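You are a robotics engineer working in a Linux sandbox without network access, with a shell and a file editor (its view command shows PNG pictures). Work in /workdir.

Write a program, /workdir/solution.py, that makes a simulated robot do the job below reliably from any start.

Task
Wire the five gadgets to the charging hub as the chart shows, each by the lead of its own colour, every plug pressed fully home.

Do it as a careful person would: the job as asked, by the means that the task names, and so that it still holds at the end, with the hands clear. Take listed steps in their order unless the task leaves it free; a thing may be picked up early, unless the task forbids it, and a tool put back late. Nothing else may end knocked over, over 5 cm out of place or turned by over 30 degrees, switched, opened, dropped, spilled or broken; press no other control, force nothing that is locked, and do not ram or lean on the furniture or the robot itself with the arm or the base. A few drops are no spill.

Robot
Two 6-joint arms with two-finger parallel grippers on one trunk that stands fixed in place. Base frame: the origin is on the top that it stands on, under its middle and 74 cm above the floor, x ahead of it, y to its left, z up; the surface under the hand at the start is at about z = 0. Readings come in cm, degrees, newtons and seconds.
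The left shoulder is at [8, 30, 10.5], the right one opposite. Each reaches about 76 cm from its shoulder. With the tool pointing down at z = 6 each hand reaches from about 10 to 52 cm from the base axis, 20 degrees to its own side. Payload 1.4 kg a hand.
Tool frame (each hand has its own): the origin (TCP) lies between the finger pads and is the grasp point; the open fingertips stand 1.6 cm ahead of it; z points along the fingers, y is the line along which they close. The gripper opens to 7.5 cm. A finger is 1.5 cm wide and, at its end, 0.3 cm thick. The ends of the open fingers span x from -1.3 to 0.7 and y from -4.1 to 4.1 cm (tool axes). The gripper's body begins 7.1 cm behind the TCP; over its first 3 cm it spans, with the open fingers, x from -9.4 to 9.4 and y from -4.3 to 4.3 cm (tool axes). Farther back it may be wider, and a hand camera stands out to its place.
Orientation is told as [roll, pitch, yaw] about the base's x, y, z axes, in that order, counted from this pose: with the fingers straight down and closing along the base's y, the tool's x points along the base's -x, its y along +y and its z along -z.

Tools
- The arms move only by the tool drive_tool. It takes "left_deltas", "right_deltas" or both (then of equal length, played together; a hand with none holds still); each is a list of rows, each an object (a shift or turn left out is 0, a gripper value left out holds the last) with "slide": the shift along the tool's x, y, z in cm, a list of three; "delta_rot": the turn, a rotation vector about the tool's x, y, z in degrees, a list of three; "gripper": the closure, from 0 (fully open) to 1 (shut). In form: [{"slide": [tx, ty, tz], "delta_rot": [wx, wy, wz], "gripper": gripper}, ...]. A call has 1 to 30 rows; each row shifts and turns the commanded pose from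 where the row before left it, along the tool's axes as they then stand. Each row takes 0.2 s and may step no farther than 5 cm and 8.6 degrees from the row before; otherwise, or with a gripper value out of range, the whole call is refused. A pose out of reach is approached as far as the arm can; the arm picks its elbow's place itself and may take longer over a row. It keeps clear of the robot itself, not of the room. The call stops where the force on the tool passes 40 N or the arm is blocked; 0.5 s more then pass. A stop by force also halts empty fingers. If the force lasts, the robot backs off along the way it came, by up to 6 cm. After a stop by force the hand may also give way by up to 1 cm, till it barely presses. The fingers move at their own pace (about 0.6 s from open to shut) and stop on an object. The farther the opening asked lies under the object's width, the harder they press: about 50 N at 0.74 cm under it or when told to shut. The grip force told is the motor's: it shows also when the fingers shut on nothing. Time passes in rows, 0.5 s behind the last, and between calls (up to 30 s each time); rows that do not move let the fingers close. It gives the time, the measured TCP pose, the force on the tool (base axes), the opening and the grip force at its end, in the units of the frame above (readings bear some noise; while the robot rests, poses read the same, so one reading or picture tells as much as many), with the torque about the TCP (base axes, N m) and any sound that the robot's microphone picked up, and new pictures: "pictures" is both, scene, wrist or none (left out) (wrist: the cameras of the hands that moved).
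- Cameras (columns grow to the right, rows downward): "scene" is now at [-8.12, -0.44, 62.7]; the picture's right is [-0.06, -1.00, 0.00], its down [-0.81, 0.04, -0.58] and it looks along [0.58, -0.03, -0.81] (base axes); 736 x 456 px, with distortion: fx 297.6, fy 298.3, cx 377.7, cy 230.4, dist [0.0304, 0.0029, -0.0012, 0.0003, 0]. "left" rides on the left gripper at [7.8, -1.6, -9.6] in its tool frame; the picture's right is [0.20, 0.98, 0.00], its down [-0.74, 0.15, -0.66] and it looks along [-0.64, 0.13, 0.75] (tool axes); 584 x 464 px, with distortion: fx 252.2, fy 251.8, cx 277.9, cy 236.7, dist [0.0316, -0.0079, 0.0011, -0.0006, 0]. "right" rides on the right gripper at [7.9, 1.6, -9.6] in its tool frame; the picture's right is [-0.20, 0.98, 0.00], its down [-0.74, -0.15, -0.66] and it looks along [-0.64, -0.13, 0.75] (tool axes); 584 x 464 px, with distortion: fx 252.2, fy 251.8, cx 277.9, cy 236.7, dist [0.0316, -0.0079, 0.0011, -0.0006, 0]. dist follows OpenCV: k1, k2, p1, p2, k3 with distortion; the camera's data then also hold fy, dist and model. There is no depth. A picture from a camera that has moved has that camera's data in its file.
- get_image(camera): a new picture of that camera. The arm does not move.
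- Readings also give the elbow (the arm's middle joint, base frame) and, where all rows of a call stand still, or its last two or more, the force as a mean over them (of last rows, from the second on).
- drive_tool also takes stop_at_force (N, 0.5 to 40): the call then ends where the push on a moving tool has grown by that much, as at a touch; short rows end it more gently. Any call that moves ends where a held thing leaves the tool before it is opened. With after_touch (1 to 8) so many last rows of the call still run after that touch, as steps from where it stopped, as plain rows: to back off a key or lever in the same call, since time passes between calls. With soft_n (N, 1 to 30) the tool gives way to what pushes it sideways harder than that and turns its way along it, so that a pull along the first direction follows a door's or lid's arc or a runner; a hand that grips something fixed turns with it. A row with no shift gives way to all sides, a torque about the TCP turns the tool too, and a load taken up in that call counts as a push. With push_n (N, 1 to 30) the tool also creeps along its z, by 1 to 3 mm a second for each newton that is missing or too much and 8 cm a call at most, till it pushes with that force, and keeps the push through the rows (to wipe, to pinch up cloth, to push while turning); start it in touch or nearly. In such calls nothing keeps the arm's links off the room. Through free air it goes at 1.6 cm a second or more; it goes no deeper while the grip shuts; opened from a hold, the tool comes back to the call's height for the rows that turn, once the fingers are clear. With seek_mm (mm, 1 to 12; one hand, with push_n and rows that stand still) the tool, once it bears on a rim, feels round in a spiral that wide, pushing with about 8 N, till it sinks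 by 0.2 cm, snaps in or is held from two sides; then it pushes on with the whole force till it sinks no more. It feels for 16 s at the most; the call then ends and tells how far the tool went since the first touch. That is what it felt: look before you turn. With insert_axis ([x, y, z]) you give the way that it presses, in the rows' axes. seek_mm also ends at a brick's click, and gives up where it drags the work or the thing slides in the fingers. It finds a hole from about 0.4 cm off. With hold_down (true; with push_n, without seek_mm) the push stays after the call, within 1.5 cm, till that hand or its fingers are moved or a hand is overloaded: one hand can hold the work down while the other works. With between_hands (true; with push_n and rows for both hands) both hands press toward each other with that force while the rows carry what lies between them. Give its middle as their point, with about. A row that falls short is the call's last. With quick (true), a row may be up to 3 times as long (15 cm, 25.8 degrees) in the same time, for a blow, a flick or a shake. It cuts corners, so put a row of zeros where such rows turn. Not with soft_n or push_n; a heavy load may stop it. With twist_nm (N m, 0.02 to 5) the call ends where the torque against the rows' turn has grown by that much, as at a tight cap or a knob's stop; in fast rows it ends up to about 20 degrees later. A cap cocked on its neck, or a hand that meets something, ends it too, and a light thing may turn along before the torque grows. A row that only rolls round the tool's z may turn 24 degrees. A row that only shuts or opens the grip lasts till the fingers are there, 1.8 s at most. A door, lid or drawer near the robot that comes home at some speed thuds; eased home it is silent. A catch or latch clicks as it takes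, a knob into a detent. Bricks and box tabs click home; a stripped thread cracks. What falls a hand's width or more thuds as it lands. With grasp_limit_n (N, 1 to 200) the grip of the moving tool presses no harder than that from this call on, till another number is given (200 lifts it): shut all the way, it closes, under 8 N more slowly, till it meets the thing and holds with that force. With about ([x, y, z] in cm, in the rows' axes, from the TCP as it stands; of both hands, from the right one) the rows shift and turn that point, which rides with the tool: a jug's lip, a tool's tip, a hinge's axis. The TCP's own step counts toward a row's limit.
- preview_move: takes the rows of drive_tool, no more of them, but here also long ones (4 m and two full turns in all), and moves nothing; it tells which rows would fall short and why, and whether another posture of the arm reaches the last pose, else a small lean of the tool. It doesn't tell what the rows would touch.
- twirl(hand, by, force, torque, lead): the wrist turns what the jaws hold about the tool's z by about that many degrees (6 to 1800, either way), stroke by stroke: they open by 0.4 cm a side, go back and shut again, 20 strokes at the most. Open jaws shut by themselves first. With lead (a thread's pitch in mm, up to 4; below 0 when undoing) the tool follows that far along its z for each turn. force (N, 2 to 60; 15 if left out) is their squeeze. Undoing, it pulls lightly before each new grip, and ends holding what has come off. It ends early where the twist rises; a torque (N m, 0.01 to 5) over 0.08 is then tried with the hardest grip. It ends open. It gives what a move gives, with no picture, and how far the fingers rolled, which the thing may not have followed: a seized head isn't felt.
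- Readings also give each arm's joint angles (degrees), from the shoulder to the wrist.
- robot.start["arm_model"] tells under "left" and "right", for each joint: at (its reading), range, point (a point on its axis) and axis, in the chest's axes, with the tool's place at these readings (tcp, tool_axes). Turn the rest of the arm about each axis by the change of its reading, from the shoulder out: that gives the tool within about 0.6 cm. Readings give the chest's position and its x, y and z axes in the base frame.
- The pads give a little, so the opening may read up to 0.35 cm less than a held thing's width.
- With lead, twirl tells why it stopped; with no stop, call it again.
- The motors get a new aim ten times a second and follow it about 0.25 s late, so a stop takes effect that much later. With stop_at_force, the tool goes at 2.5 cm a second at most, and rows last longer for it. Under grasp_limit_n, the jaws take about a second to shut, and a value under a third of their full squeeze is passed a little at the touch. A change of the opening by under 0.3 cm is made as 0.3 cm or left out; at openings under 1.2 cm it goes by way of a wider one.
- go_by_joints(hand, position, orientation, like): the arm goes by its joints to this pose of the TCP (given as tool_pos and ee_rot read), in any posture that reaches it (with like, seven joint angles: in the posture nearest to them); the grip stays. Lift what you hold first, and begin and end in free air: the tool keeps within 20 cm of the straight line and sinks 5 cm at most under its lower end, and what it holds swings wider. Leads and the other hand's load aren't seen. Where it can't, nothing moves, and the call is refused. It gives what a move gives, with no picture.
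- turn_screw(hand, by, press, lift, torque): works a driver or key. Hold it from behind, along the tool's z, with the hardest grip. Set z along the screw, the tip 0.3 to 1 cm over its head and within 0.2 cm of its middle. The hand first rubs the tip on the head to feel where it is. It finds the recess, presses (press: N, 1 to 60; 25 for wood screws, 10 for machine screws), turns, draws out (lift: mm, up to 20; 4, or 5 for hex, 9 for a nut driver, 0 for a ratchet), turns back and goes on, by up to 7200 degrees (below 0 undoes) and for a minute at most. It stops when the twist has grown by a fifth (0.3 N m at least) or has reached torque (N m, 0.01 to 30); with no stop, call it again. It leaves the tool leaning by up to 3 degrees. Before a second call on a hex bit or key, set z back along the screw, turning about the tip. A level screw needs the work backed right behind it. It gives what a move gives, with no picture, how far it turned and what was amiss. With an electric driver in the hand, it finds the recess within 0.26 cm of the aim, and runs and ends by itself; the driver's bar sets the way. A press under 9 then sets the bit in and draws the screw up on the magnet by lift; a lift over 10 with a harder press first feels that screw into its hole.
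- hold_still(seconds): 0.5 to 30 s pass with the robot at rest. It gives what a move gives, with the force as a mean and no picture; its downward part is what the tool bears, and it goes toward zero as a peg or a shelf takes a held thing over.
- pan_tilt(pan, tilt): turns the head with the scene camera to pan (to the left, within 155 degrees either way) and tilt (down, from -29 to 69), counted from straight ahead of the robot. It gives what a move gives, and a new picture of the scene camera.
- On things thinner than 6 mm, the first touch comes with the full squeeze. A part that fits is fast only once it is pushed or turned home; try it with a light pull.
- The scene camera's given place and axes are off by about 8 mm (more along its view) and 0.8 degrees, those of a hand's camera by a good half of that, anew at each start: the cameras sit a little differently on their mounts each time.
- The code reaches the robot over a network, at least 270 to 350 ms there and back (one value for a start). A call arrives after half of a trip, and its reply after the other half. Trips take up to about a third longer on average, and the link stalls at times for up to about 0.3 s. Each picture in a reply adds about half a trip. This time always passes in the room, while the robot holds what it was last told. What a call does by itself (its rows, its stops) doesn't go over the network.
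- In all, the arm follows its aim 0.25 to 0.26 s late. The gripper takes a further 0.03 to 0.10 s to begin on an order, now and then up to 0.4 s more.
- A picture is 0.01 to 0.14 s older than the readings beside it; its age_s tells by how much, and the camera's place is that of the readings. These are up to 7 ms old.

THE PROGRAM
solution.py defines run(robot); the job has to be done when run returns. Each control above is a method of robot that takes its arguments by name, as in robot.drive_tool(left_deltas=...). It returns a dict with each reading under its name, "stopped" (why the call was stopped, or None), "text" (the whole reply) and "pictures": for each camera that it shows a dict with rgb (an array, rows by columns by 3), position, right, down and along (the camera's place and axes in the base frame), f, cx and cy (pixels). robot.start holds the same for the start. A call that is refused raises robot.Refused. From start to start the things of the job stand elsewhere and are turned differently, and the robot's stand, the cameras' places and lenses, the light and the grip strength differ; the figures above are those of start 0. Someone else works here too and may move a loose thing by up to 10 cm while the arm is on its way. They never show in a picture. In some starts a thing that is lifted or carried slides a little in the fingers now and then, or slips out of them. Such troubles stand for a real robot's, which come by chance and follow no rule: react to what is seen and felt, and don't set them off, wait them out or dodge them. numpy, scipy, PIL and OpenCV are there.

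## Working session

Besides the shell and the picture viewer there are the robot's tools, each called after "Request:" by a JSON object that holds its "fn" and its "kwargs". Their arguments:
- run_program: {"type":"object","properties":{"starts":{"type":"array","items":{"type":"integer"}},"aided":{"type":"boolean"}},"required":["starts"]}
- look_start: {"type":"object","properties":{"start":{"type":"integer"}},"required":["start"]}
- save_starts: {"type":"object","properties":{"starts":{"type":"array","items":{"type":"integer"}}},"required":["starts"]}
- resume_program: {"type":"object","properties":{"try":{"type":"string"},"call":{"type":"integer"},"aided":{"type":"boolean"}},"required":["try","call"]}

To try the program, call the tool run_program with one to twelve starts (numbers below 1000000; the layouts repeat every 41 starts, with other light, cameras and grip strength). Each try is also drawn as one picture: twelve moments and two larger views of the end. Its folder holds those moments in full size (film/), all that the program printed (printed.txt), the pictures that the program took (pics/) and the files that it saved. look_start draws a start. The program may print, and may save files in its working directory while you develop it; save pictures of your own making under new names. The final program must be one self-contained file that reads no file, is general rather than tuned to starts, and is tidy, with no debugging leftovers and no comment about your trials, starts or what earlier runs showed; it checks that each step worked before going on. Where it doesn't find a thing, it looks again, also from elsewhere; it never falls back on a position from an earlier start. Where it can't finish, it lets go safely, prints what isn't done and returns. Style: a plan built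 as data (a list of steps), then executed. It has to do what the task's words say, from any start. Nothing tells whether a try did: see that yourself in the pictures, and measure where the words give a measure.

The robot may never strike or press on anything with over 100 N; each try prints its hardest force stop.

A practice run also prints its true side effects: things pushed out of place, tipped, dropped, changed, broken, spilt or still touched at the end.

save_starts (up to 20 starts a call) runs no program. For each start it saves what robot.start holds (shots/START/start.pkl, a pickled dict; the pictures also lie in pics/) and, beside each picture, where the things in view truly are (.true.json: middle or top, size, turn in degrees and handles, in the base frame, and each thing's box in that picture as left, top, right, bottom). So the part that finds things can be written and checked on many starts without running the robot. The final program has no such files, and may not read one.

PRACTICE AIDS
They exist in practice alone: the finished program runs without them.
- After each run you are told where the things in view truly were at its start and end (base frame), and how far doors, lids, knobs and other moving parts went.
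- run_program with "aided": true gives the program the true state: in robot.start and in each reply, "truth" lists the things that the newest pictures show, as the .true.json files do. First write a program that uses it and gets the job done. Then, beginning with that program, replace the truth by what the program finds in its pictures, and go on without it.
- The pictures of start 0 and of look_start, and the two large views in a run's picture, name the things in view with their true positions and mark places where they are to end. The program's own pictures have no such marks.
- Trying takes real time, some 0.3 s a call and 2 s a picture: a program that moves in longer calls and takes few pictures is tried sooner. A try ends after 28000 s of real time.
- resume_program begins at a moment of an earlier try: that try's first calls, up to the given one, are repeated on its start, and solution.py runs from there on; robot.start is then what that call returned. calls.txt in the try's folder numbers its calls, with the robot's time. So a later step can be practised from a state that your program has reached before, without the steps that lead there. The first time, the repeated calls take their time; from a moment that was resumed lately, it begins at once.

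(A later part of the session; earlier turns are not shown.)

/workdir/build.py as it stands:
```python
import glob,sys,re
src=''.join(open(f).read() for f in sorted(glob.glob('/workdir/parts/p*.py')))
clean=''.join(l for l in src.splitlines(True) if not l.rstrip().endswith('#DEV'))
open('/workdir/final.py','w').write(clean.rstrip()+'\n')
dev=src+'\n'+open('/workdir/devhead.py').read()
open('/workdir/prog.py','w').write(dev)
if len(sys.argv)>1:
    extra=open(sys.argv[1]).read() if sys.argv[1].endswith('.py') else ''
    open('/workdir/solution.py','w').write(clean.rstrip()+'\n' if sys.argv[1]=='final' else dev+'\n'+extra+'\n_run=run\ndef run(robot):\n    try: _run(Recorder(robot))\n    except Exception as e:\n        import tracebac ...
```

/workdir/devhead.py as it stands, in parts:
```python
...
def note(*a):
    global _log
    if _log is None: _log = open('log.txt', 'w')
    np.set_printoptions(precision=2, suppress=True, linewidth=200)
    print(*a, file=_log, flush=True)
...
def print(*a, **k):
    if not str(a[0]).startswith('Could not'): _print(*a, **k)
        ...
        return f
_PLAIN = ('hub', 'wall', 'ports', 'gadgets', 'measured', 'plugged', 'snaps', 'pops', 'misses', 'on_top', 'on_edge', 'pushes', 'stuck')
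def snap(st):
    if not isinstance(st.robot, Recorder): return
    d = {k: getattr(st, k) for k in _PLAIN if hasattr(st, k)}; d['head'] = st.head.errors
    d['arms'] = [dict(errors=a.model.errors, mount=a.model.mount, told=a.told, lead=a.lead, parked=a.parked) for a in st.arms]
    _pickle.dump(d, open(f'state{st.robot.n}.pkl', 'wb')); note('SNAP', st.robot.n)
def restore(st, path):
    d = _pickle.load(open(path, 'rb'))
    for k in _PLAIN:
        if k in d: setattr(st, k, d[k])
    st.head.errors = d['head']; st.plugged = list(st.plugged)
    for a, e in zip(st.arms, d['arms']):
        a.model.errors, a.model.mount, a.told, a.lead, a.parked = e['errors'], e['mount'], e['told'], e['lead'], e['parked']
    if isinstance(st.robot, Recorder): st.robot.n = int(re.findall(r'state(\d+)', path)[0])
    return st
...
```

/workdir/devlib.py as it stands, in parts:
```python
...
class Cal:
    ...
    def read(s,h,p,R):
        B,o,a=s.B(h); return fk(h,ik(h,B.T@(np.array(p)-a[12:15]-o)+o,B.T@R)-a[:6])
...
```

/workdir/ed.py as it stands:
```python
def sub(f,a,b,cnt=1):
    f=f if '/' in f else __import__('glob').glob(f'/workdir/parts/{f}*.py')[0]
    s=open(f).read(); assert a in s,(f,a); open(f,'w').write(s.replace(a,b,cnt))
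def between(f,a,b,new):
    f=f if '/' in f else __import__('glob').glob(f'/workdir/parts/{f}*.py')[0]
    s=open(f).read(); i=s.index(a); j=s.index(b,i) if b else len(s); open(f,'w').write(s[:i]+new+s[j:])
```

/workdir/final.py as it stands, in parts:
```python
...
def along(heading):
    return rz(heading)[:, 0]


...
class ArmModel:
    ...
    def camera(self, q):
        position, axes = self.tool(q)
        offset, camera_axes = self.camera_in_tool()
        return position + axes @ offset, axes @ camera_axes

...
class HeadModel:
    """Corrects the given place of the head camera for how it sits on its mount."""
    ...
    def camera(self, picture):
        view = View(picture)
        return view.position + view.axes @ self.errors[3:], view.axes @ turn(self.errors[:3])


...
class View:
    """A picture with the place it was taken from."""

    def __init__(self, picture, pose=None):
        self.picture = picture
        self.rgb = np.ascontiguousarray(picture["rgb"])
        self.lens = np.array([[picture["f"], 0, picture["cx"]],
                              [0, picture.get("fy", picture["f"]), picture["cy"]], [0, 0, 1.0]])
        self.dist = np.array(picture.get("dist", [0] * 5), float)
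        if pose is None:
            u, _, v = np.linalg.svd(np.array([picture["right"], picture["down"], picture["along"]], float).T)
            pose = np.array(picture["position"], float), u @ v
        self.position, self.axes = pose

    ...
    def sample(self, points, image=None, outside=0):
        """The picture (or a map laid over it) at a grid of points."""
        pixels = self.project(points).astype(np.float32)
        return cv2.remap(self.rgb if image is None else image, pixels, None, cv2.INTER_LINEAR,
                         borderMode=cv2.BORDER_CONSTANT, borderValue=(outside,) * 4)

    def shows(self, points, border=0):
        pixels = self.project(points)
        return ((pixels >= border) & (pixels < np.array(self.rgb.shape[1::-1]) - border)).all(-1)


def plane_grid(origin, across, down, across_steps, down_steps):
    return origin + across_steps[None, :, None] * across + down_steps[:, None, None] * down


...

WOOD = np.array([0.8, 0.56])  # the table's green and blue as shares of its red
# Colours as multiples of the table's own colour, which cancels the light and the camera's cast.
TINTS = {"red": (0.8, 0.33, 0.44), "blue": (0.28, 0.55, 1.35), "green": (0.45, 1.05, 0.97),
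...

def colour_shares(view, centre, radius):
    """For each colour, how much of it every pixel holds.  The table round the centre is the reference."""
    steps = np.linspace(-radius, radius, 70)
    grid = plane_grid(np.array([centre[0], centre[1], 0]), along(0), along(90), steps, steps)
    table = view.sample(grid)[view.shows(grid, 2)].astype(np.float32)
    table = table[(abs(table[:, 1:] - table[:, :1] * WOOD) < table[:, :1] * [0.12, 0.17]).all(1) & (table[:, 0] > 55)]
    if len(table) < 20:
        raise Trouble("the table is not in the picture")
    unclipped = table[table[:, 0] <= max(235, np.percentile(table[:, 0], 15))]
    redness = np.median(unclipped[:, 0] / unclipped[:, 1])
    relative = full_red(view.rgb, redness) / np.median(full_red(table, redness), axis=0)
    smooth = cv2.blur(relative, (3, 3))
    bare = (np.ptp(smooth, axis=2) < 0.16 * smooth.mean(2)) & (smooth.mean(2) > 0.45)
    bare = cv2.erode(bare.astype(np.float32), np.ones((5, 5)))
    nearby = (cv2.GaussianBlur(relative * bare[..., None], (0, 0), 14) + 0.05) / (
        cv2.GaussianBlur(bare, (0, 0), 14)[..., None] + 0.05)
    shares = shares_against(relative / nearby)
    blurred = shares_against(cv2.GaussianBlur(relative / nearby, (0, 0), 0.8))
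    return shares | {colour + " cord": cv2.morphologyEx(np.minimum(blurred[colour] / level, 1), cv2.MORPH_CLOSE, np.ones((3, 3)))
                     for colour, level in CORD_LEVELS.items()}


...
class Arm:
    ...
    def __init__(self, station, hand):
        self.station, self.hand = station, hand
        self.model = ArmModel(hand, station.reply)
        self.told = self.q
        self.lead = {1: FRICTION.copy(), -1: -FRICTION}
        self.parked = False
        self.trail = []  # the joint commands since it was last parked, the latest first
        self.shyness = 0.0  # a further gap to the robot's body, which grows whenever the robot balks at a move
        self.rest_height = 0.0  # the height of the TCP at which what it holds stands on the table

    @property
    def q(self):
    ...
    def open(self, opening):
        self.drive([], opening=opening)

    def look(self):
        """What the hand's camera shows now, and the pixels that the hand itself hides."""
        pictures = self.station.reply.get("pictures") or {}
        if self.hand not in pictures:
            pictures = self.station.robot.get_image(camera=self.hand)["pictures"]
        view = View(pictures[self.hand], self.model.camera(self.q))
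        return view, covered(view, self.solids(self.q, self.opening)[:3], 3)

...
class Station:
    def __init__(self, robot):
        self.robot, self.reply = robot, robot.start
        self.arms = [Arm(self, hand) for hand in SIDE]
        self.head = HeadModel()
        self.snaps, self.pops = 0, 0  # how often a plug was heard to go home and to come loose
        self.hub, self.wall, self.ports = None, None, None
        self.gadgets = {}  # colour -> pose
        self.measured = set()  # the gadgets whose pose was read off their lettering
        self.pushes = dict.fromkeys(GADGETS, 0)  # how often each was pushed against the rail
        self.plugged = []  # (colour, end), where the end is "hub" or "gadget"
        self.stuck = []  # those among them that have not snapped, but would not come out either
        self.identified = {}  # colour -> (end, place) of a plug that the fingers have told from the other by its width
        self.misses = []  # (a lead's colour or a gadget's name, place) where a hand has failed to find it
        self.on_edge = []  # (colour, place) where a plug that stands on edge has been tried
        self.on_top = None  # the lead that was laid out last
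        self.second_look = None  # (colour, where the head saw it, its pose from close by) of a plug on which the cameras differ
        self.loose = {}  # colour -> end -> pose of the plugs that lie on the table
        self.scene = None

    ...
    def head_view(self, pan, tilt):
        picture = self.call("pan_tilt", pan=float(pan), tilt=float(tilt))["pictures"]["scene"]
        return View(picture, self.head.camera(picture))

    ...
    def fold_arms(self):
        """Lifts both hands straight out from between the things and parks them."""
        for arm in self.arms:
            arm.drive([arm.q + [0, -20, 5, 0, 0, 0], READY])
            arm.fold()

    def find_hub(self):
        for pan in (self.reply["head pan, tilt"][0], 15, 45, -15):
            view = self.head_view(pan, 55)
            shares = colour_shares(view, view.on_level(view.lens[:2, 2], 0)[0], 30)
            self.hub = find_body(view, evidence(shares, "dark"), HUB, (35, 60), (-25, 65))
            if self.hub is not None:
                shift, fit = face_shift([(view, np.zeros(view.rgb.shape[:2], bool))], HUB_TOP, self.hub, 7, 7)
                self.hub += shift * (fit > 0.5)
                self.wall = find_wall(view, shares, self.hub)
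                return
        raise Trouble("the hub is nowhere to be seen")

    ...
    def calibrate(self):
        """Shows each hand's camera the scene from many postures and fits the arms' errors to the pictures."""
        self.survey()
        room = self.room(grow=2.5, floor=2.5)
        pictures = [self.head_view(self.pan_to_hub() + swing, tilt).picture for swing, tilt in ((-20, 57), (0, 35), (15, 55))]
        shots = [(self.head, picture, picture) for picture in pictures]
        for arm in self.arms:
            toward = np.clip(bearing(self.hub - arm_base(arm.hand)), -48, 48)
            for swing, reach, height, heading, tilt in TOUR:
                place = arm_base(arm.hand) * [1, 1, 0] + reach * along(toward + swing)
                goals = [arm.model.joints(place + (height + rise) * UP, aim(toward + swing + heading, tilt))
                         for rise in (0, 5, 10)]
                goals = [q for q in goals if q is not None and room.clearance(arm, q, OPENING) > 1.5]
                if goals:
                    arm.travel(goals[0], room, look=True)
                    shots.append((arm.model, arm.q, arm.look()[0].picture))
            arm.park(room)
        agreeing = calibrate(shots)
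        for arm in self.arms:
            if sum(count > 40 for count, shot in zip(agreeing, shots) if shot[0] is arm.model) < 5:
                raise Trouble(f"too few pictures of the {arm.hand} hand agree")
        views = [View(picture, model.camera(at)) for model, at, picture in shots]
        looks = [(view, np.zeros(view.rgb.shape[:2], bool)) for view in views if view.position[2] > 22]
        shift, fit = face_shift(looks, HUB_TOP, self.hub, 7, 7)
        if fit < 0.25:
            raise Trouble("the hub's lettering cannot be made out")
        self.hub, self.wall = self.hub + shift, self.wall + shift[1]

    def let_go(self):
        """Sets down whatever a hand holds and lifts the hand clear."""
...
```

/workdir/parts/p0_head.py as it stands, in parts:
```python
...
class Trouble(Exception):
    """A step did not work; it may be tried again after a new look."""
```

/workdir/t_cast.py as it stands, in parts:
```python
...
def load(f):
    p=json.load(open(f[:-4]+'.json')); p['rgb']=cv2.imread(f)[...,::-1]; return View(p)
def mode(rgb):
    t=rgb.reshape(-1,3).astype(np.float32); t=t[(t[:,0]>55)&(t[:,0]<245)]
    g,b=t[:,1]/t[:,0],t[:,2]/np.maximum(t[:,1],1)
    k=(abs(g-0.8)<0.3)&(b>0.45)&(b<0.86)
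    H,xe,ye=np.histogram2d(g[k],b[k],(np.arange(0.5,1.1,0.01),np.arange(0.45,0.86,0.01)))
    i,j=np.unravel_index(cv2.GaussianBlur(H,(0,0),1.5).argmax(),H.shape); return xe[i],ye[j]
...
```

```bash
cd /workdir && grep -n "View(" parts/*.py | cut -c1-170 && cat > e.py <<'E'
from ed import *
sub('p2','''    """A picture with the place it was taken from."""

    def __init__(self, picture, pose=None):
        self.picture = picture
''','''    """A picture with the place it was taken from and the colour that the table has in its camera."""

    def __init__(self, picture, pose=None, wood=None):
        self.picture, self.wood = picture, wood
''')
sub('p3','''WOOD = np.array([0.8, 0.56])  # the table's green and blue as shares of its red
''','')
sub('p3','table[:, :1] * WOOD)','table[:, :1] * view.wood)')
sub('p3','''def colour_shares(view, centre, radius):''','''def table_colour(views):
    """The table's green and blue as shares of its red in these views of one camera.  Each camera has its own cast."""
    grid = plane_grid(np.zeros(3), along(0), along(90), np.arange(8, 42, 0.5), np.arange(-45, 80, 0.5))
    pixels = np.vstack([view.sample(grid)[view.shows(grid, 2)] for view in views]).astype(np.float32)
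    brown = pixels[(pixels[:, 0] > 40) & (pixels[:, 2] < 0.9 * pixels[:, 1])]
    if len(brown) < 100:
        raise Trouble("the table is not in the picture")
    shades = brown[:, 1:] / brown[:, :1]
    return np.median(shades[shades[:, 1] <= np.percentile(shades[:, 1], 25) + 0.1], 0)


def colour_shares(view, centre, radius):''')
sub('p5','''        view = View(pictures[self.hand], self.model.camera(self.q))''','''        view = View(pictures[self.hand], self.model.camera(self.q), self.wood)''')
sub('p5','''        self.rest_height = 0.0  # the height of the TCP at which what it holds stands on the table
''','''        self.rest_height = 0.0  # the height of the TCP at which what it holds stands on the table
        self.wood = None  # the table's colour in this hand's camera
''')
sub('p6','''        self.head = HeadModel()
''','''        self.head = HeadModel()
        self.wood = None  # the table's colour in the head camera
''')
sub('p6','''        return View(picture, self.head.camera(picture))''','''        return View(picture, self.head.camera(picture), self.wood)''')
sub('p6','''            view = self.head_view(pan, 55)
''','''            view = self.head_view(pan, 55)
            self.wood = view.wood = table_colour([view])
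''')
sub('p6','''        for arm in self.arms:
            if sum(count > 40 for count, shot in zip(agreeing, shots) if shot[0] is arm.model) < 5:
                raise Trouble(f"too few pictures of the {arm.hand} hand agree")
        views = [View(picture, model.camera(at)) for model, at, picture in shots]
''','''        views = [View(picture, model.camera(at)) for model, at, picture in shots]
        for arm in self.arms:
            good = [view for view, count, shot in zip(views, agreeing, shots) if shot[0] is arm.model and count > 40]
            if len(good) < 5:
                raise Trouble(f"too few pictures of the {arm.hand} hand agree")
            arm.wood = table_colour(good)
        note("wood", self.wood, *(arm.wood for arm in self.arms))  #DEV
''')
s=open('devhead.py').read()
s=s.replace("'pushes', 'stuck')","'pushes', 'stuck', 'wood')").replace("parked=a.parked)","parked=a.parked, wood=a.wood)")
s=s.replace("    for k in _PLAIN:\n        if k in d","    st.wood = np.array([0.8, 0.56])\n    for k in _PLAIN:\n        if k in d").replace("e['lead'], e['parked']\n","e['lead'], e['parked']; a.wood = e.get('wood', np.array([0.8, 0.56]))\n")
open('devhead.py','w').write(s)
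E
python3 e.py && python3 build.py && cat > t_wood.py <<'E'
from t_cast import *
out=[]
for r in sorted(glob.glob('runs/059*')+glob.glob('runs/060*')+glob.glob('runs/056*')):
    fs=sorted(glob.glob(r+'/pics/0[0-5]*.png')); fs=[f for f in fs if '/000_' not in f]
    s=r[5:]
    for cam,n in(('scene',1),('left',10),('right',10)):
        V=[load(f) for f in fs if cam in f][:n]
        if V:
            w=table_colour(V); m=mode(np.vstack([v.rgb[230:] if cam=='scene' else v.rgb[:200] for v in V])); s+=f' | {w} {w-[m[0]+.005,(m[0]+.005)*(m[1]+.005)]}'
    print(s)
E
python3 t_wood.py
```

```text
parts/p1_kin.py:125:        view = View(start["pictures"][hand])
parts/p1_kin.py:175:        view = View(picture)
parts/p2_view.py:128:    a, b, local_a, local_b = matched_rays([View(picture, model.camera(at)) for model, at, picture in shots])
parts/p5_motion.py:165:        view = View(pictures[self.hand], self.model.camera(self.q))
parts/p6_station.py:59:        return View(picture, self.head.camera(picture))
parts/p6_station.py:151:        views = [View(picture, model.camera(at)) for model, at, picture in shots]
056_start411 | [0.78 0.55] [-0.01 -0.02] | [0.77 0.53] [0. 0.] | [0.79 0.55] [-0. -0.]
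056_start413 | [0.76 0.51] [-0.   -0.01] | [0.77 0.54] [0. 0.] | [0.76 0.53] [-0.  0.]
056_start417 | [0.8  0.54] [-0.   -0.01] | [0.76 0.49] [0.01 0.01] | [0.79 0.52] [-0.01 -0.01]
056_start423 | [0.77 0.5 ] [-0.01 -0.02] | [0.75 0.48] [-0.01 -0.  ] | [0.76 0.48] [-0. -0.]
056_start427 | [0.82 0.56] [0.   0.01] | [0.81 0.56] [0. 0.] | [0.81 0.56] [-0.01 -0.01]
056_start430 | [0.74 0.47] [0.01 0.01] | [0.77 0.51] [0.01 0.01] | [0.76 0.48] [0.   0.01]
056_start431 | [0.81 0.57] [-0.01 -0.02] | [0.81 0.6 ] [0. 0.] | [0.78 0.53] [-0. -0.]
056_start436 | [0.8  0.56] [-0.   -0.01] | [0.79 0.55] [0. 0.] | [0.8  0.55] [-0.01 -0.01]
056_start437 | [0.82 0.57] [-0.   -0.01] | [0.76 0.51] [0.01 0.01] | [0.75 0.49] [-0.01 -0.01]
056_start443 | [0.83 0.62] [-0.01 -0.01] | [0.84 0.63] [0.01 0.01] | [0.81 0.58] [0. 0.]
056_start447 | [0.8  0.54] [-0.01 -0.02] | [0.8  0.51] [0. 0.] | [0.79 0.53] [-0.01 -0.  ]
056_start448 | [0.73 0.47] [-0.01 -0.02] | [0.76 0.51] [ 0. -0.] | [0.77 0.51] [-0.   -0.01]
059_start10529 | [0.74 0.47] [-0.01 -0.  ] | [0.8  0.52] [ 0. -0.] | [0.78 0.51] [-0.01 -0.01]
059_start120829 | [0.8  0.58] [-0.01 -0.02] | [0.82 0.59] [ 0. -0.] | [0.8  0.58] [-0.01 -0.01]
059_start239668 | [0.82 0.56] [-0.   -0.01] | [0.8  0.55] [0.01 0.01] | [0.78 0.52] [-0.01 -0.01]
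059_start333123 | [0.83 0.62] [-0.01 -0.02] | [0.84 0.64] [ 0. -0.] | [0.83 0.61] [-0.01 -0.01]
059_start335215 | [0.83 0.59] [-0. -0.] | [0.8  0.56] [0. 0.] | [0.8  0.54] [0. 0.]
059_start376968 | [0.81 0.55] [-0.01 -0.01] | [0.79 0.54] [0.01 0.01] | [0.8  0.53] [-0.01 -0.  ]
059_start404199 | [0.74 0.49] [-0.01 -0.01] | [0.8  0.55] [0. 0.] | [0.75 0.5 ] [-0.01 -0.01]
059_start521998 | [0.81 0.57] [ 0. -0.] | [0.8  0.57] [0.01 0.01] | [0.76 0.52] [-0. -0.]
059_start637080 | [0.84 0.6 ] [-0.01 -0.02] | [0.83 0.6 ] [-0. -0.] | [0.81 0.57] [-0. -0.]
059_start680585 | [0.76 0.52] [-0.01 -0.02] | [0.79 0.54] [0.01 0.01] | [0.77 0.52] [-0. -0.]
059_start736583 | [0.8  0.57] [-0.   -0.01] | [0.79 0.55] [0. 0.] | [0.81 0.56] [-0.01 -0.01]
059_start903258 | [0.77 0.52] [-0.01 -0.02] | [0.82 0.56] [0. 0.] | [0.76 0.52] [-0. -0.]
060_start262953 | [0.99 0.75] [-0.   -0.01]
060_start387994 | [0.79 0.55] [-0.01 -0.02] | [0.81 0.56] [0. 0.] | [0.77 0.52] [-0.01 -0.02]
060_start393038 | [0.79 0.53] [-0.02 -0.02] | [0.83 0.58] [-0. -0.] | [0.79 0.52] [-0.01 -0.  ]
060_start419635 | [0.78 0.52] [-0.01 -0.01] | [0.78 0.52] [0.   0.01] | [0.77 0.5 ] [-0.  0.]
060_start556947 | [0.82 0.56] [-0.01 -0.02] | [0.81 0.57] [0.   0.01] | [0.84 0.59] [ 0. -0.]
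060_start570098 | [0.78 0.54] [-0.   -0.01] | [0.8  0.56] [0.01 0.01] | [0.78 0.53] [-0. -0.]
060_start579940 | [0.74 0.49] [-0.   -0.01] | [0.8  0.55] [0. 0.] | [0.75 0.48] [-0.01 -0.01]
060_start607226 | [0.78 0.54] [-0.   -0.01] | [0.79 0.56] [0.01 0.01] | [0.78 0.54] [-0.01 -0.  ]
060_start683836 | [0.82 0.59] [-0.01 -0.01] | [0.79 0.57] [-0.  0.] | [0.82 0.59] [-0.   -0.01]
060_start769785 | [0.8  0.56] [-0.01 -0.02] | [0.81 0.57] [ 0. -0.] | [0.78 0.52] [-0.01 -0.  ]
060_start805453 | [0.78 0.55] [-0.01 -0.01] | [0.8  0.56] [0.01 0.01] | [0.79 0.52] [-0.01 -0.01]
060_start947851 | [0.78 0.53] [-0.01 -0.02] | [0.8  0.56] [-0.01 -0.  ] | [0.78 0.54] [-0.01 -0.01]
```

View /workdir/runs/060_start393038/film.png

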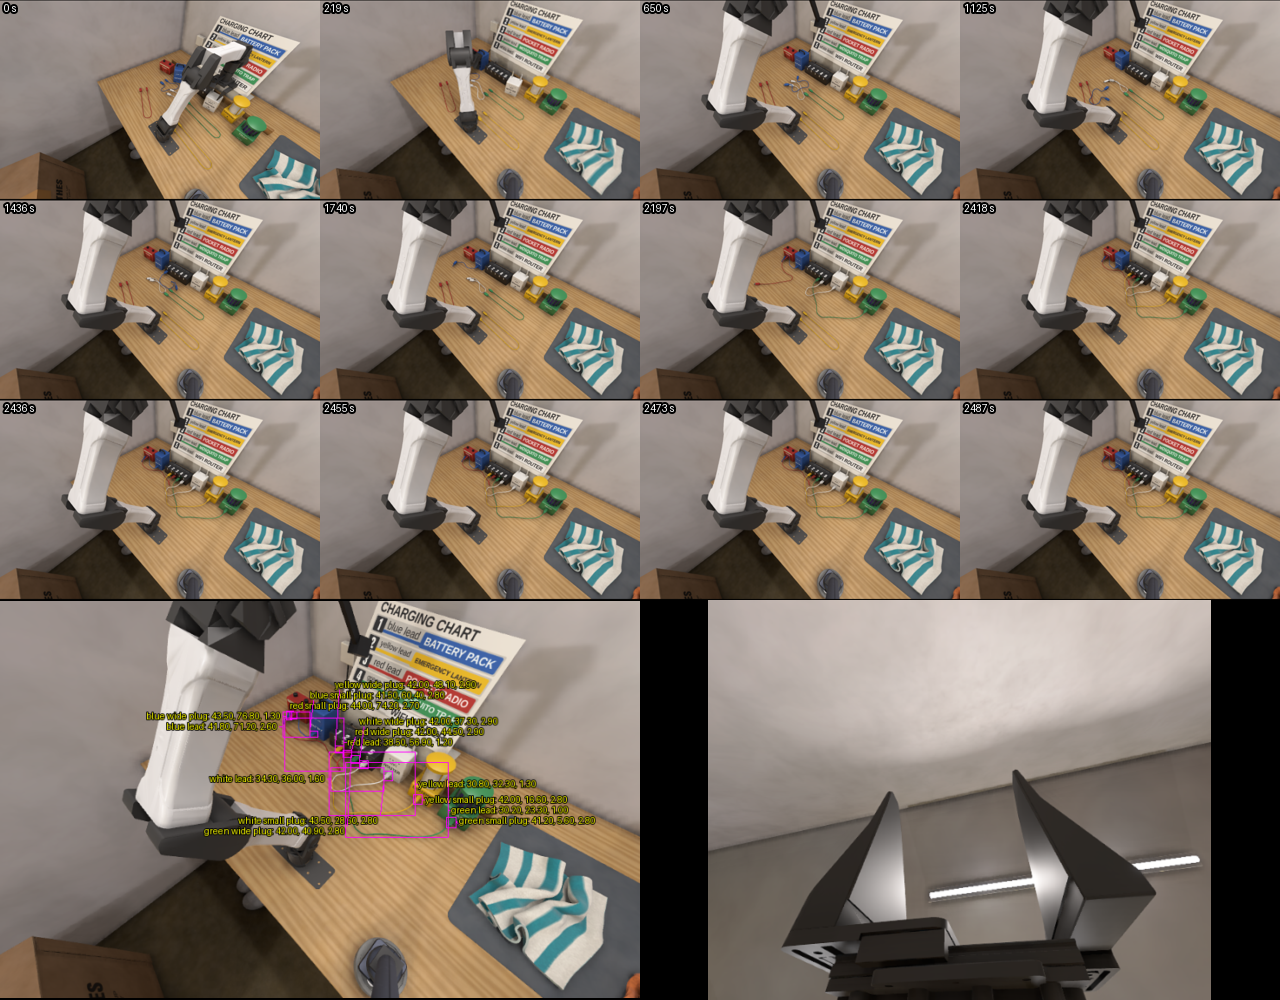

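```bash
cd /workdir && ls && python3 build.py final && python3 t_unused.py && wc -l solution.py && diff final_059.py solution.py
```

```text
F0.pkl
V0.pkl
__pycache__
allp.py
build.py
cal0.pkl
cal0.py
dbg.py
devhead.py
devlib.py
ds.py
e.py
e1.py
e2.py
e3.py
e4.py
e5.py
e6.py
e7.py
ed.py
ends.py
ev.py
ev.sh
exp1.py
exp_grip.txt
faces.py
fake.py
final.py
final_059.py
fiterr.py
gauge2.py
geo.py
hc.py
hf.py
hubs.pkl
hv.py
kin.py
last.py
lay.py
lay2.py
lg.py
log.txt
mont.py
o1.txt
o2.txt
o3.txt
parts
parts_022
parts_025
parts_026
parts_028
parts_030
parts_032
parts_041
parts_049
parts_054
parts_055
parts_056
parts_059
pics
prog.py
res.sh
runs
scoop.pkl
scoopF.pkl
sfm.py
shots
show.sh
six.py
solution.py
st.py
start0
t.py
t1.py
t2.py
t_a.py
t_after.py
t_amb.py
t_apex.py
t_apex2.py
t_by.py
t_c.py
t_cal.py
t_cal2.py
t_cal3.py
t_cast.py
t_chart.py
t_chart2.py
t_chat.py
t_chk.py
t_close.py
t_cord.py
t_cord2.py
t_cov.py
t_cov2.py
t_cov3.py
t_d2.py
t_d3.py
t_d4.py
t_d5.py
t_d6.py
t_dr.py
t_drag.py
t_droop.py
t_face.py
t_flip.py
t_g.py
t_head.py
t_held.py
t_hub.py
t_ins.py
t_lay.py
t_lay2.py
t_len.py
t_over.py
t_pinch.py
t_plan.py
t_put.py
t_reach.py
t_rel.py
t_res.py
t_router.py
t_router2.py
t_scoop.py
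t_scoop2.py
t_scoop3.py
t_scoop4.py
t_sock.py
t_sur.py
t_tab.py
t_tip.py
t_tr2.py
t_trace.py
t_tug.py
t_u2.py
t_under.py
t_unused.py
t_val.py
t_w.py
t_why.py
t_wood.py
t_x.py
tips.py
tr.py
v
x.py
x_exp.txt
unused def run
unused attrs set()
longest 145
2693 solution.py
205c205
<     """A picture with the place it was taken from."""
---
>     """A picture with the place it was taken from and the colour that the table has in its camera."""
207,208c207,208
<     def __init__(self, picture, pose=None):
<         self.picture = picture
---
>     def __init__(self, picture, pose=None, wood=None):
>         self.picture, self.wood = picture, wood
469d468
< WOOD = np.array([0.8, 0.56])  # the table's green and blue as shares of its red
514a514,524
> def table_colour(views):
>     """The table's green and blue as shares of its red in these views of one camera.  Each camera has its own cast."""
>     grid = plane_grid(np.zeros(3), along(0), along(90), np.arange(8, 42, 0.5), np.arange(-45, 80, 0.5))
>     pixels = np.vstack([view.sample(grid)[view.shows(grid, 2)] for view in views]).astype(np.float32)
>     brown = pixels[(pixels[:, 0] > 40) & (pixels[:, 2] < 0.9 * pixels[:, 1])]
>     if len(brown) < 100:
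>         raise Trouble("the table is not in the picture")
>     shades = brown[:, 1:] / brown[:, :1]
>     return np.median(shades[shades[:, 1] <= np.percentile(shades[:, 1], 25) + 0.1], 0)
> 
> 
520c530
<     table = table[(abs(table[:, 1:] - table[:, :1] * WOOD) < table[:, :1] * [0.12, 0.17]).all(1) & (table[:, 0] > 55)]
---
>     table = table[(abs(table[:, 1:] - table[:, :1] * view.wood) < table[:, :1] * [0.12, 0.17]).all(1) & (table[:, 0] > 55)]
978a989
>         self.wood = None  # the table's colour in this hand's camera
1060c1071
<         view = View(pictures[self.hand], self.model.camera(self.q))
---
>         view = View(pictures[self.hand], self.model.camera(self.q), self.wood)
1207a1219
>         self.wood = None  # the table's colour in the head camera
1252c1264
<         return View(picture, self.head.camera(picture))
---
>         return View(picture, self.head.camera(picture), self.wood)
1265a1278
>             self.wood = view.wood = table_colour([view])
1337a1351
>         views = [View(picture, model.camera(at)) for model, at, picture in shots]
1339c1353,1354
<             if sum(count > 40 for count, shot in zip(agreeing, shots) if shot[0] is arm.model) < 5:
---
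>             good = [view for view, count, shot in zip(views, agreeing, shots) if shot[0] is arm.model and count > 40]
>             if len(good) < 5:
1341c1356
<         views = [View(picture, model.camera(at)) for model, at, picture in shots]
---
>             arm.wood = table_colour(good)
```

```bash
cd /workdir && cp solution.py final_061.py && rm -rf parts_061 && cp -r parts parts_061 && grep -n "View(" solution.py && grep -n "\.wood" solution.py && sed -n 505,560p solution.py && sed -n 1240,1375p solution.py
```

```text
148:        view = View(start["pictures"][hand])
198:        view = View(picture)
328:    a, b, local_a, local_b = matched_rays([View(picture, model.camera(at)) for model, at, picture in shots])
1071:        view = View(pictures[self.hand], self.model.camera(self.q), self.wood)
1264:        return View(picture, self.head.camera(picture), self.wood)
1351:        views = [View(picture, model.camera(at)) for model, at, picture in shots]
208:        self.picture, self.wood = picture, wood
530:    table = table[(abs(table[:, 1:] - table[:, :1] * view.wood) < table[:, :1] * [0.12, 0.17]).all(1) & (table[:, 0] > 55)]
989:        self.wood = None  # the table's colour in this hand's camera
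1071:        view = View(pictures[self.hand], self.model.camera(self.q), self.wood)
1219:        self.wood = None  # the table's colour in the head camera
1264:        return View(picture, self.head.camera(picture), self.wood)
1278:            self.wood = view.wood = table_colour([view])
1356:            arm.wood = table_colour(good)


def full_red(rgb, redness):
    """Pixels with the red restored that bright light has clipped: it is taken to be at least this multiple of the green."""
    rgb = rgb.astype(np.float32)
    rgb[..., 0] += ramp(rgb[..., 0], 240, 250) * np.maximum(redness * rgb[..., 1] - rgb[..., 0], 0)
    return rgb


def table_colour(views):
    """The table's green and blue as shares of its red in these views of one camera.  Each camera has its own cast."""
    grid = plane_grid(np.zeros(3), along(0), along(90), np.arange(8, 42, 0.5), np.arange(-45, 80, 0.5))
    pixels = np.vstack([view.sample(grid)[view.shows(grid, 2)] for view in views]).astype(np.float32)
    brown = pixels[(pixels[:, 0] > 40) & (pixels[:, 2] < 0.9 * pixels[:, 1])]
    if len(brown) < 100:
        raise Trouble("the table is not in the picture")
    shades = brown[:, 1:] / brown[:, :1]
    return np.median(shades[shades[:, 1] <= np.percentile(shades[:, 1], 25) + 0.1], 0)


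def colour_shares(view, centre, radius):
    """For each colour, how much of it every pixel holds.  The table round the centre is the reference."""
    steps = np.linspace(-radius, radius, 70)
    grid = plane_grid(np.array([centre[0], centre[1], 0]), along(0), along(90), steps, steps)
    table = view.sample(grid)[view.shows(grid, 2)].astype(np.float32)
    table = table[(abs(table[:, 1:] - table[:, :1] * view.wood) < table[:, :1] * [0.12, 0.17]).all(1) & (table[:, 0] > 55)]
    if len(table) < 20:
        raise Trouble("the table is not in the picture")
    unclipped = table[table[:, 0] <= max(235, np.percentile(table[:, 0], 15))]
    redness = np.median(unclipped[:, 0] / unclipped[:, 1])
    relative = full_red(view.rgb, redness) / np.median(full_red(table, redness), axis=0)
    smooth = cv2.blur(relative, (3, 3))
    bare = (np.ptp(smooth, axis=2) < 0.16 * smooth.mean(2)) & (smooth.mean(2) > 0.45)
    bare = cv2.erode(bare.astype(np.float32), np.ones((5, 5)))
    nearby = (cv2.GaussianBlur(relative * bare[..., None], (0, 0), 14) + 0.05) / (
        cv2.GaussianBlur(bare, (0, 0), 14)[..., None] + 0.05)
    shares = shares_against(relative / nearby)
    blurred = shares_against(cv2.GaussianBlur(relative / nearby, (0, 0), 0.8))
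    return shares | {colour + " cord": cv2.morphologyEx(np.minimum(blurred[colour] / level, 1), cv2.MORPH_CLOSE, np.ones((3, 3)))
                     for colour, level in CORD_LEVELS.items()}


def evidence(shares, colour):
    """+1 where a pixel has the colour, -1 where it shows bare table, 0 where something else may hide it."""
    other = np.max([shares[name] for name in (*TINTS, "dark") if name != colour], 0)
    own = ramp(shares[colour], 0.3, 0.7) if colour in ("white", "blue") else ramp(shares[colour], 0.2, 0.55)
    return own - (1 - own) * (1 - ramp(other, 0.35, 0.7))


def colourless_patches(shares):
    """The pixels in or next to a broad patch of white, grey or black."""
    colourless = cv2.blur(np.maximum(shares["grey"], shares["dark"]), (3, 3)) > 0.25
    return cv2.dilate(cv2.erode(colourless.astype(np.uint8), np.ones((9, 9))), np.ones((17, 17))) > 0


def covered(view, solids, grow=0):
        heard = " ".join(re.findall(r"heard: (.*)", self.reply["text"]))
        self.snaps, self.pops = self.snaps + heard.count("snap"), self.pops + heard.count("pop")
        return self.reply

    @property
    def all_home(self):
        """Every plug that goes home snaps and every one that comes loose pops: as many as were plugged in must be home."""
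        return self.snaps - self.pops >= len(self.plugged)

    def other(self, arm):
        return self.arms[arm is self.arms[0]]

    def room(self, without=(), grow=0.0, **options):
        """The obstacles as they stand now, but for the gadgets of these colours."""
        rail = rail_x(self.hub)
        boxes = [box_round(HUB, self.hub, grow),
                 (rail + 0.5, self.hub[1], 0, 0.5 + grow, 50, RAIL_HEIGHT + grow),
                 (rail + 29, self.hub[1], 0, 5, 150, 100)]
        boxes += [(rail + front + 10, self.hub[1] - 4, 0, 10 + grow, 23 + grow, top) for front, top in ((4, 14), (9, 24), (14, 42))]
        boxes += [box_round(GADGETS[colour], pose, grow) for colour, pose in self.gadgets.items() if colour not in without]
        return Room(tuple(boxes), self.wall - grow, **options)

    def head_view(self, pan, tilt):
        picture = self.call("pan_tilt", pan=float(pan), tilt=float(tilt))["pictures"]["scene"]
        return View(picture, self.head.camera(picture), self.wood)

    def pan_to_hub(self):
        return bearing([self.hub[0] - 4, self.hub[1] - 4])

    def fold_arms(self):
        """Lifts both hands straight out from between the things and parks them."""
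        for arm in self.arms:
            arm.drive([arm.q + [0, -20, 5, 0, 0, 0], READY])
            arm.fold()

    def find_hub(self):
        for pan in (self.reply["head pan, tilt"][0], 15, 45, -15):
            view = self.head_view(pan, 55)
            self.wood = view.wood = table_colour([view])
            shares = colour_shares(view, view.on_level(view.lens[:2, 2], 0)[0], 30)
            self.hub = find_body(view, evidence(shares, "dark"), HUB, (35, 60), (-25, 65))
            if self.hub is not None:
                shift, fit = face_shift([(view, np.zeros(view.rgb.shape[:2], bool))], HUB_TOP, self.hub, 7, 7)
                self.hub += shift * (fit > 0.5)
                self.wall = find_wall(view, shares, self.hub)
                return
        raise Trouble("the hub is nowhere to be seen")

    def read_chart(self):
        for swing, tilt in ((0, 30), (-12, 22), (12, 35)):
            view = self.head_view(self.pan_to_hub() + swing, tilt)
            self.ports = read_chart(view, colour_shares(view, self.hub, 30), self.hub)
            if self.ports:
                return
        raise Trouble("the chart cannot be read")

    def look_round(self, swing=0, tilt=55):
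        """A head view, the pixels that the robot hides in it, and its colours."""
        view = self.head_view(self.pan_to_hub() + swing, tilt)
        robot = [drum(5, 0, 12), *(solid for arm in self.arms for solid in arm.solids(arm.q, arm.opening))]
        shares = colour_shares(view, self.hub - [15, 0, 0], 25)
        return view, covered(view, robot, 1) & colourless_patches(shares), shares

    def standing_before(self, pose):
        """The solids of the gadgets that may hide a thing at this pose from the head."""
        return [placed(solid, place) for colour, place in self.gadgets.items() if place[0] < pose[0] - 4
                for solid in GADGETS[colour].solids]

    def survey(self):
        """Parks the arms and finds the gadgets with the head camera."""
        for arm in self.arms:
            arm.park(self.room())
        for swing, tilt in ((0, 55), (-20, 48), (20, 48)):
            self.scene = view, hidden, shares = self.look_round(swing, tilt)
            guesses = {colour: find_gadget(view, shares, colour, self.hub) for colour in GADGETS}
            if all(guesses.values()):
                break
        self.gadgets.update({colour: poses[0] for colour, poses in guesses.items() if poses})
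        if len(self.gadgets) < len(GADGETS):
            raise Trouble("a gadget is nowhere to be seen")
        self.measured = set()
        for colour, pose in self.gadgets.items():
            unseen = hidden | covered(view, self.standing_before(pose))
            best = 0.3  # enough to tell the face from a blank side
            for guess in guesses[colour] or [pose]:
                exact, fit = locate(view, unseen, GADGETS[colour], guess)
                if fit > best:
                    self.gadgets[colour], best = exact if fit > 0.45 else guess, fit
                if best > 0.58:
                    break
            if best > 0.45:
                self.measured.add(colour)

    def calibrate(self):
        """Shows each hand's camera the scene from many postures and fits the arms' errors to the pictures."""
        self.survey()
        room = self.room(grow=2.5, floor=2.5)
        pictures = [self.head_view(self.pan_to_hub() + swing, tilt).picture for swing, tilt in ((-20, 57), (0, 35), (15, 55))]
        shots = [(self.head, picture, picture) for picture in pictures]
        for arm in self.arms:
            toward = np.clip(bearing(self.hub - arm_base(arm.hand)), -48, 48)
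            for swing, reach, height, heading, tilt in TOUR:
                place = arm_base(arm.hand) * [1, 1, 0] + reach * along(toward + swing)
                goals = [arm.model.joints(place + (height + rise) * UP, aim(toward + swing + heading, tilt))
                         for rise in (0, 5, 10)]
                goals = [q for q in goals if q is not None and room.clearance(arm, q, OPENING) > 1.5]
                if goals:
                    arm.travel(goals[0], room, look=True)
                    shots.append((arm.model, arm.q, arm.look()[0].picture))
            arm.park(room)
        agreeing = calibrate(shots)
        views = [View(picture, model.camera(at)) for model, at, picture in shots]
        for arm in self.arms:
            good = [view for view, count, shot in zip(views, agreeing, shots) if shot[0] is arm.model and count > 40]
            if len(good) < 5:
                raise Trouble(f"too few pictures of the {arm.hand} hand agree")
            arm.wood = table_colour(good)
        looks = [(view, np.zeros(view.rgb.shape[:2], bool)) for view in views if view.position[2] > 22]
        shift, fit = face_shift(looks, HUB_TOP, self.hub, 7, 7)
        if fit < 0.25:
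            raise Trouble("the hub's lettering cannot be made out")
        self.hub, self.wall = self.hub + shift, self.wall + shift[1]

    def let_go(self):
        """Sets down whatever a hand holds and lifts the hand clear."""
        for arm in self.arms:
            if not arm.parked and self.hub is not None:
                with contextlib.suppress(Trouble):
                    arm.let_go(self.room(floor=-5))

    def socket(self, colour, end):
        """The body that takes this end of a lead, its pose, and the socket's place."""
        if end == "hub":
            body, pose, offset = HUB, self.hub, PORT_OFFSETS[self.ports[colour]]
        else:
            body, pose, offset = GADGETS[colour], self.gadgets[colour], 0
```

```bash
cd /workdir && sed -n 1062,1085p solution.py && grep -n "colour_shares(" solution.py
```

```text
    def open(self, opening):
        self.drive([], opening=opening)

    def look(self):
        """What the hand's camera shows now, and the pixels that the hand itself hides."""
        pictures = self.station.reply.get("pictures") or {}
        if self.hand not in pictures:
            pictures = self.station.robot.get_image(camera=self.hand)["pictures"]
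        view = View(pictures[self.hand], self.model.camera(self.q), self.wood)
        return view, covered(view, self.solids(self.q, self.opening)[:3], 3)

    def follow(self, path, push=None, **options):
        """Goes along a path of joint readings, with the lead that each joint's way of moving needs.

        The push is a force that the tool is to exert meanwhile, and the point of the tool where it acts.
        """
        commands, last, way = [], self.q, np.zeros(6)
        for q in path:
            way = np.where(abs(q - last) > 0.06, np.sign(q - last), way)
            last = np.where(abs(q - last) > 0.06, q, last)
            commands.append(q + self.lead[1] * (1 + way) / 2 + self.lead[-1] * (1 - way) / 2
                            + (self.model.lead_for_force(q, *push) if push else 0))
        self.drive(commands, **options)
525:def colour_shares(view, centre, radius):
1279:            shares = colour_shares(view, view.on_level(view.lens[:2, 2], 0)[0], 30)
1291:            self.ports = read_chart(view, colour_shares(view, self.hub, 30), self.hub)
1300:        shares = colour_shares(view, self.hub - [15, 0, 0], 25)
1492:    values = evidence(colour_shares(view, pose, 20), colour) * ~hidden
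1904:    shares = colour_shares(view, middle, 14)
1968:    cord = np.where(hidden, np.float32(0.3), ramp(colour_shares(view, spot, 14)[colour], 0.1, 0.6))
2401:        shift, fit = find_held(view, colour_shares(view, self.socket - [10, 0, 0], 12), self.colour, self.shape, self.plug)
```

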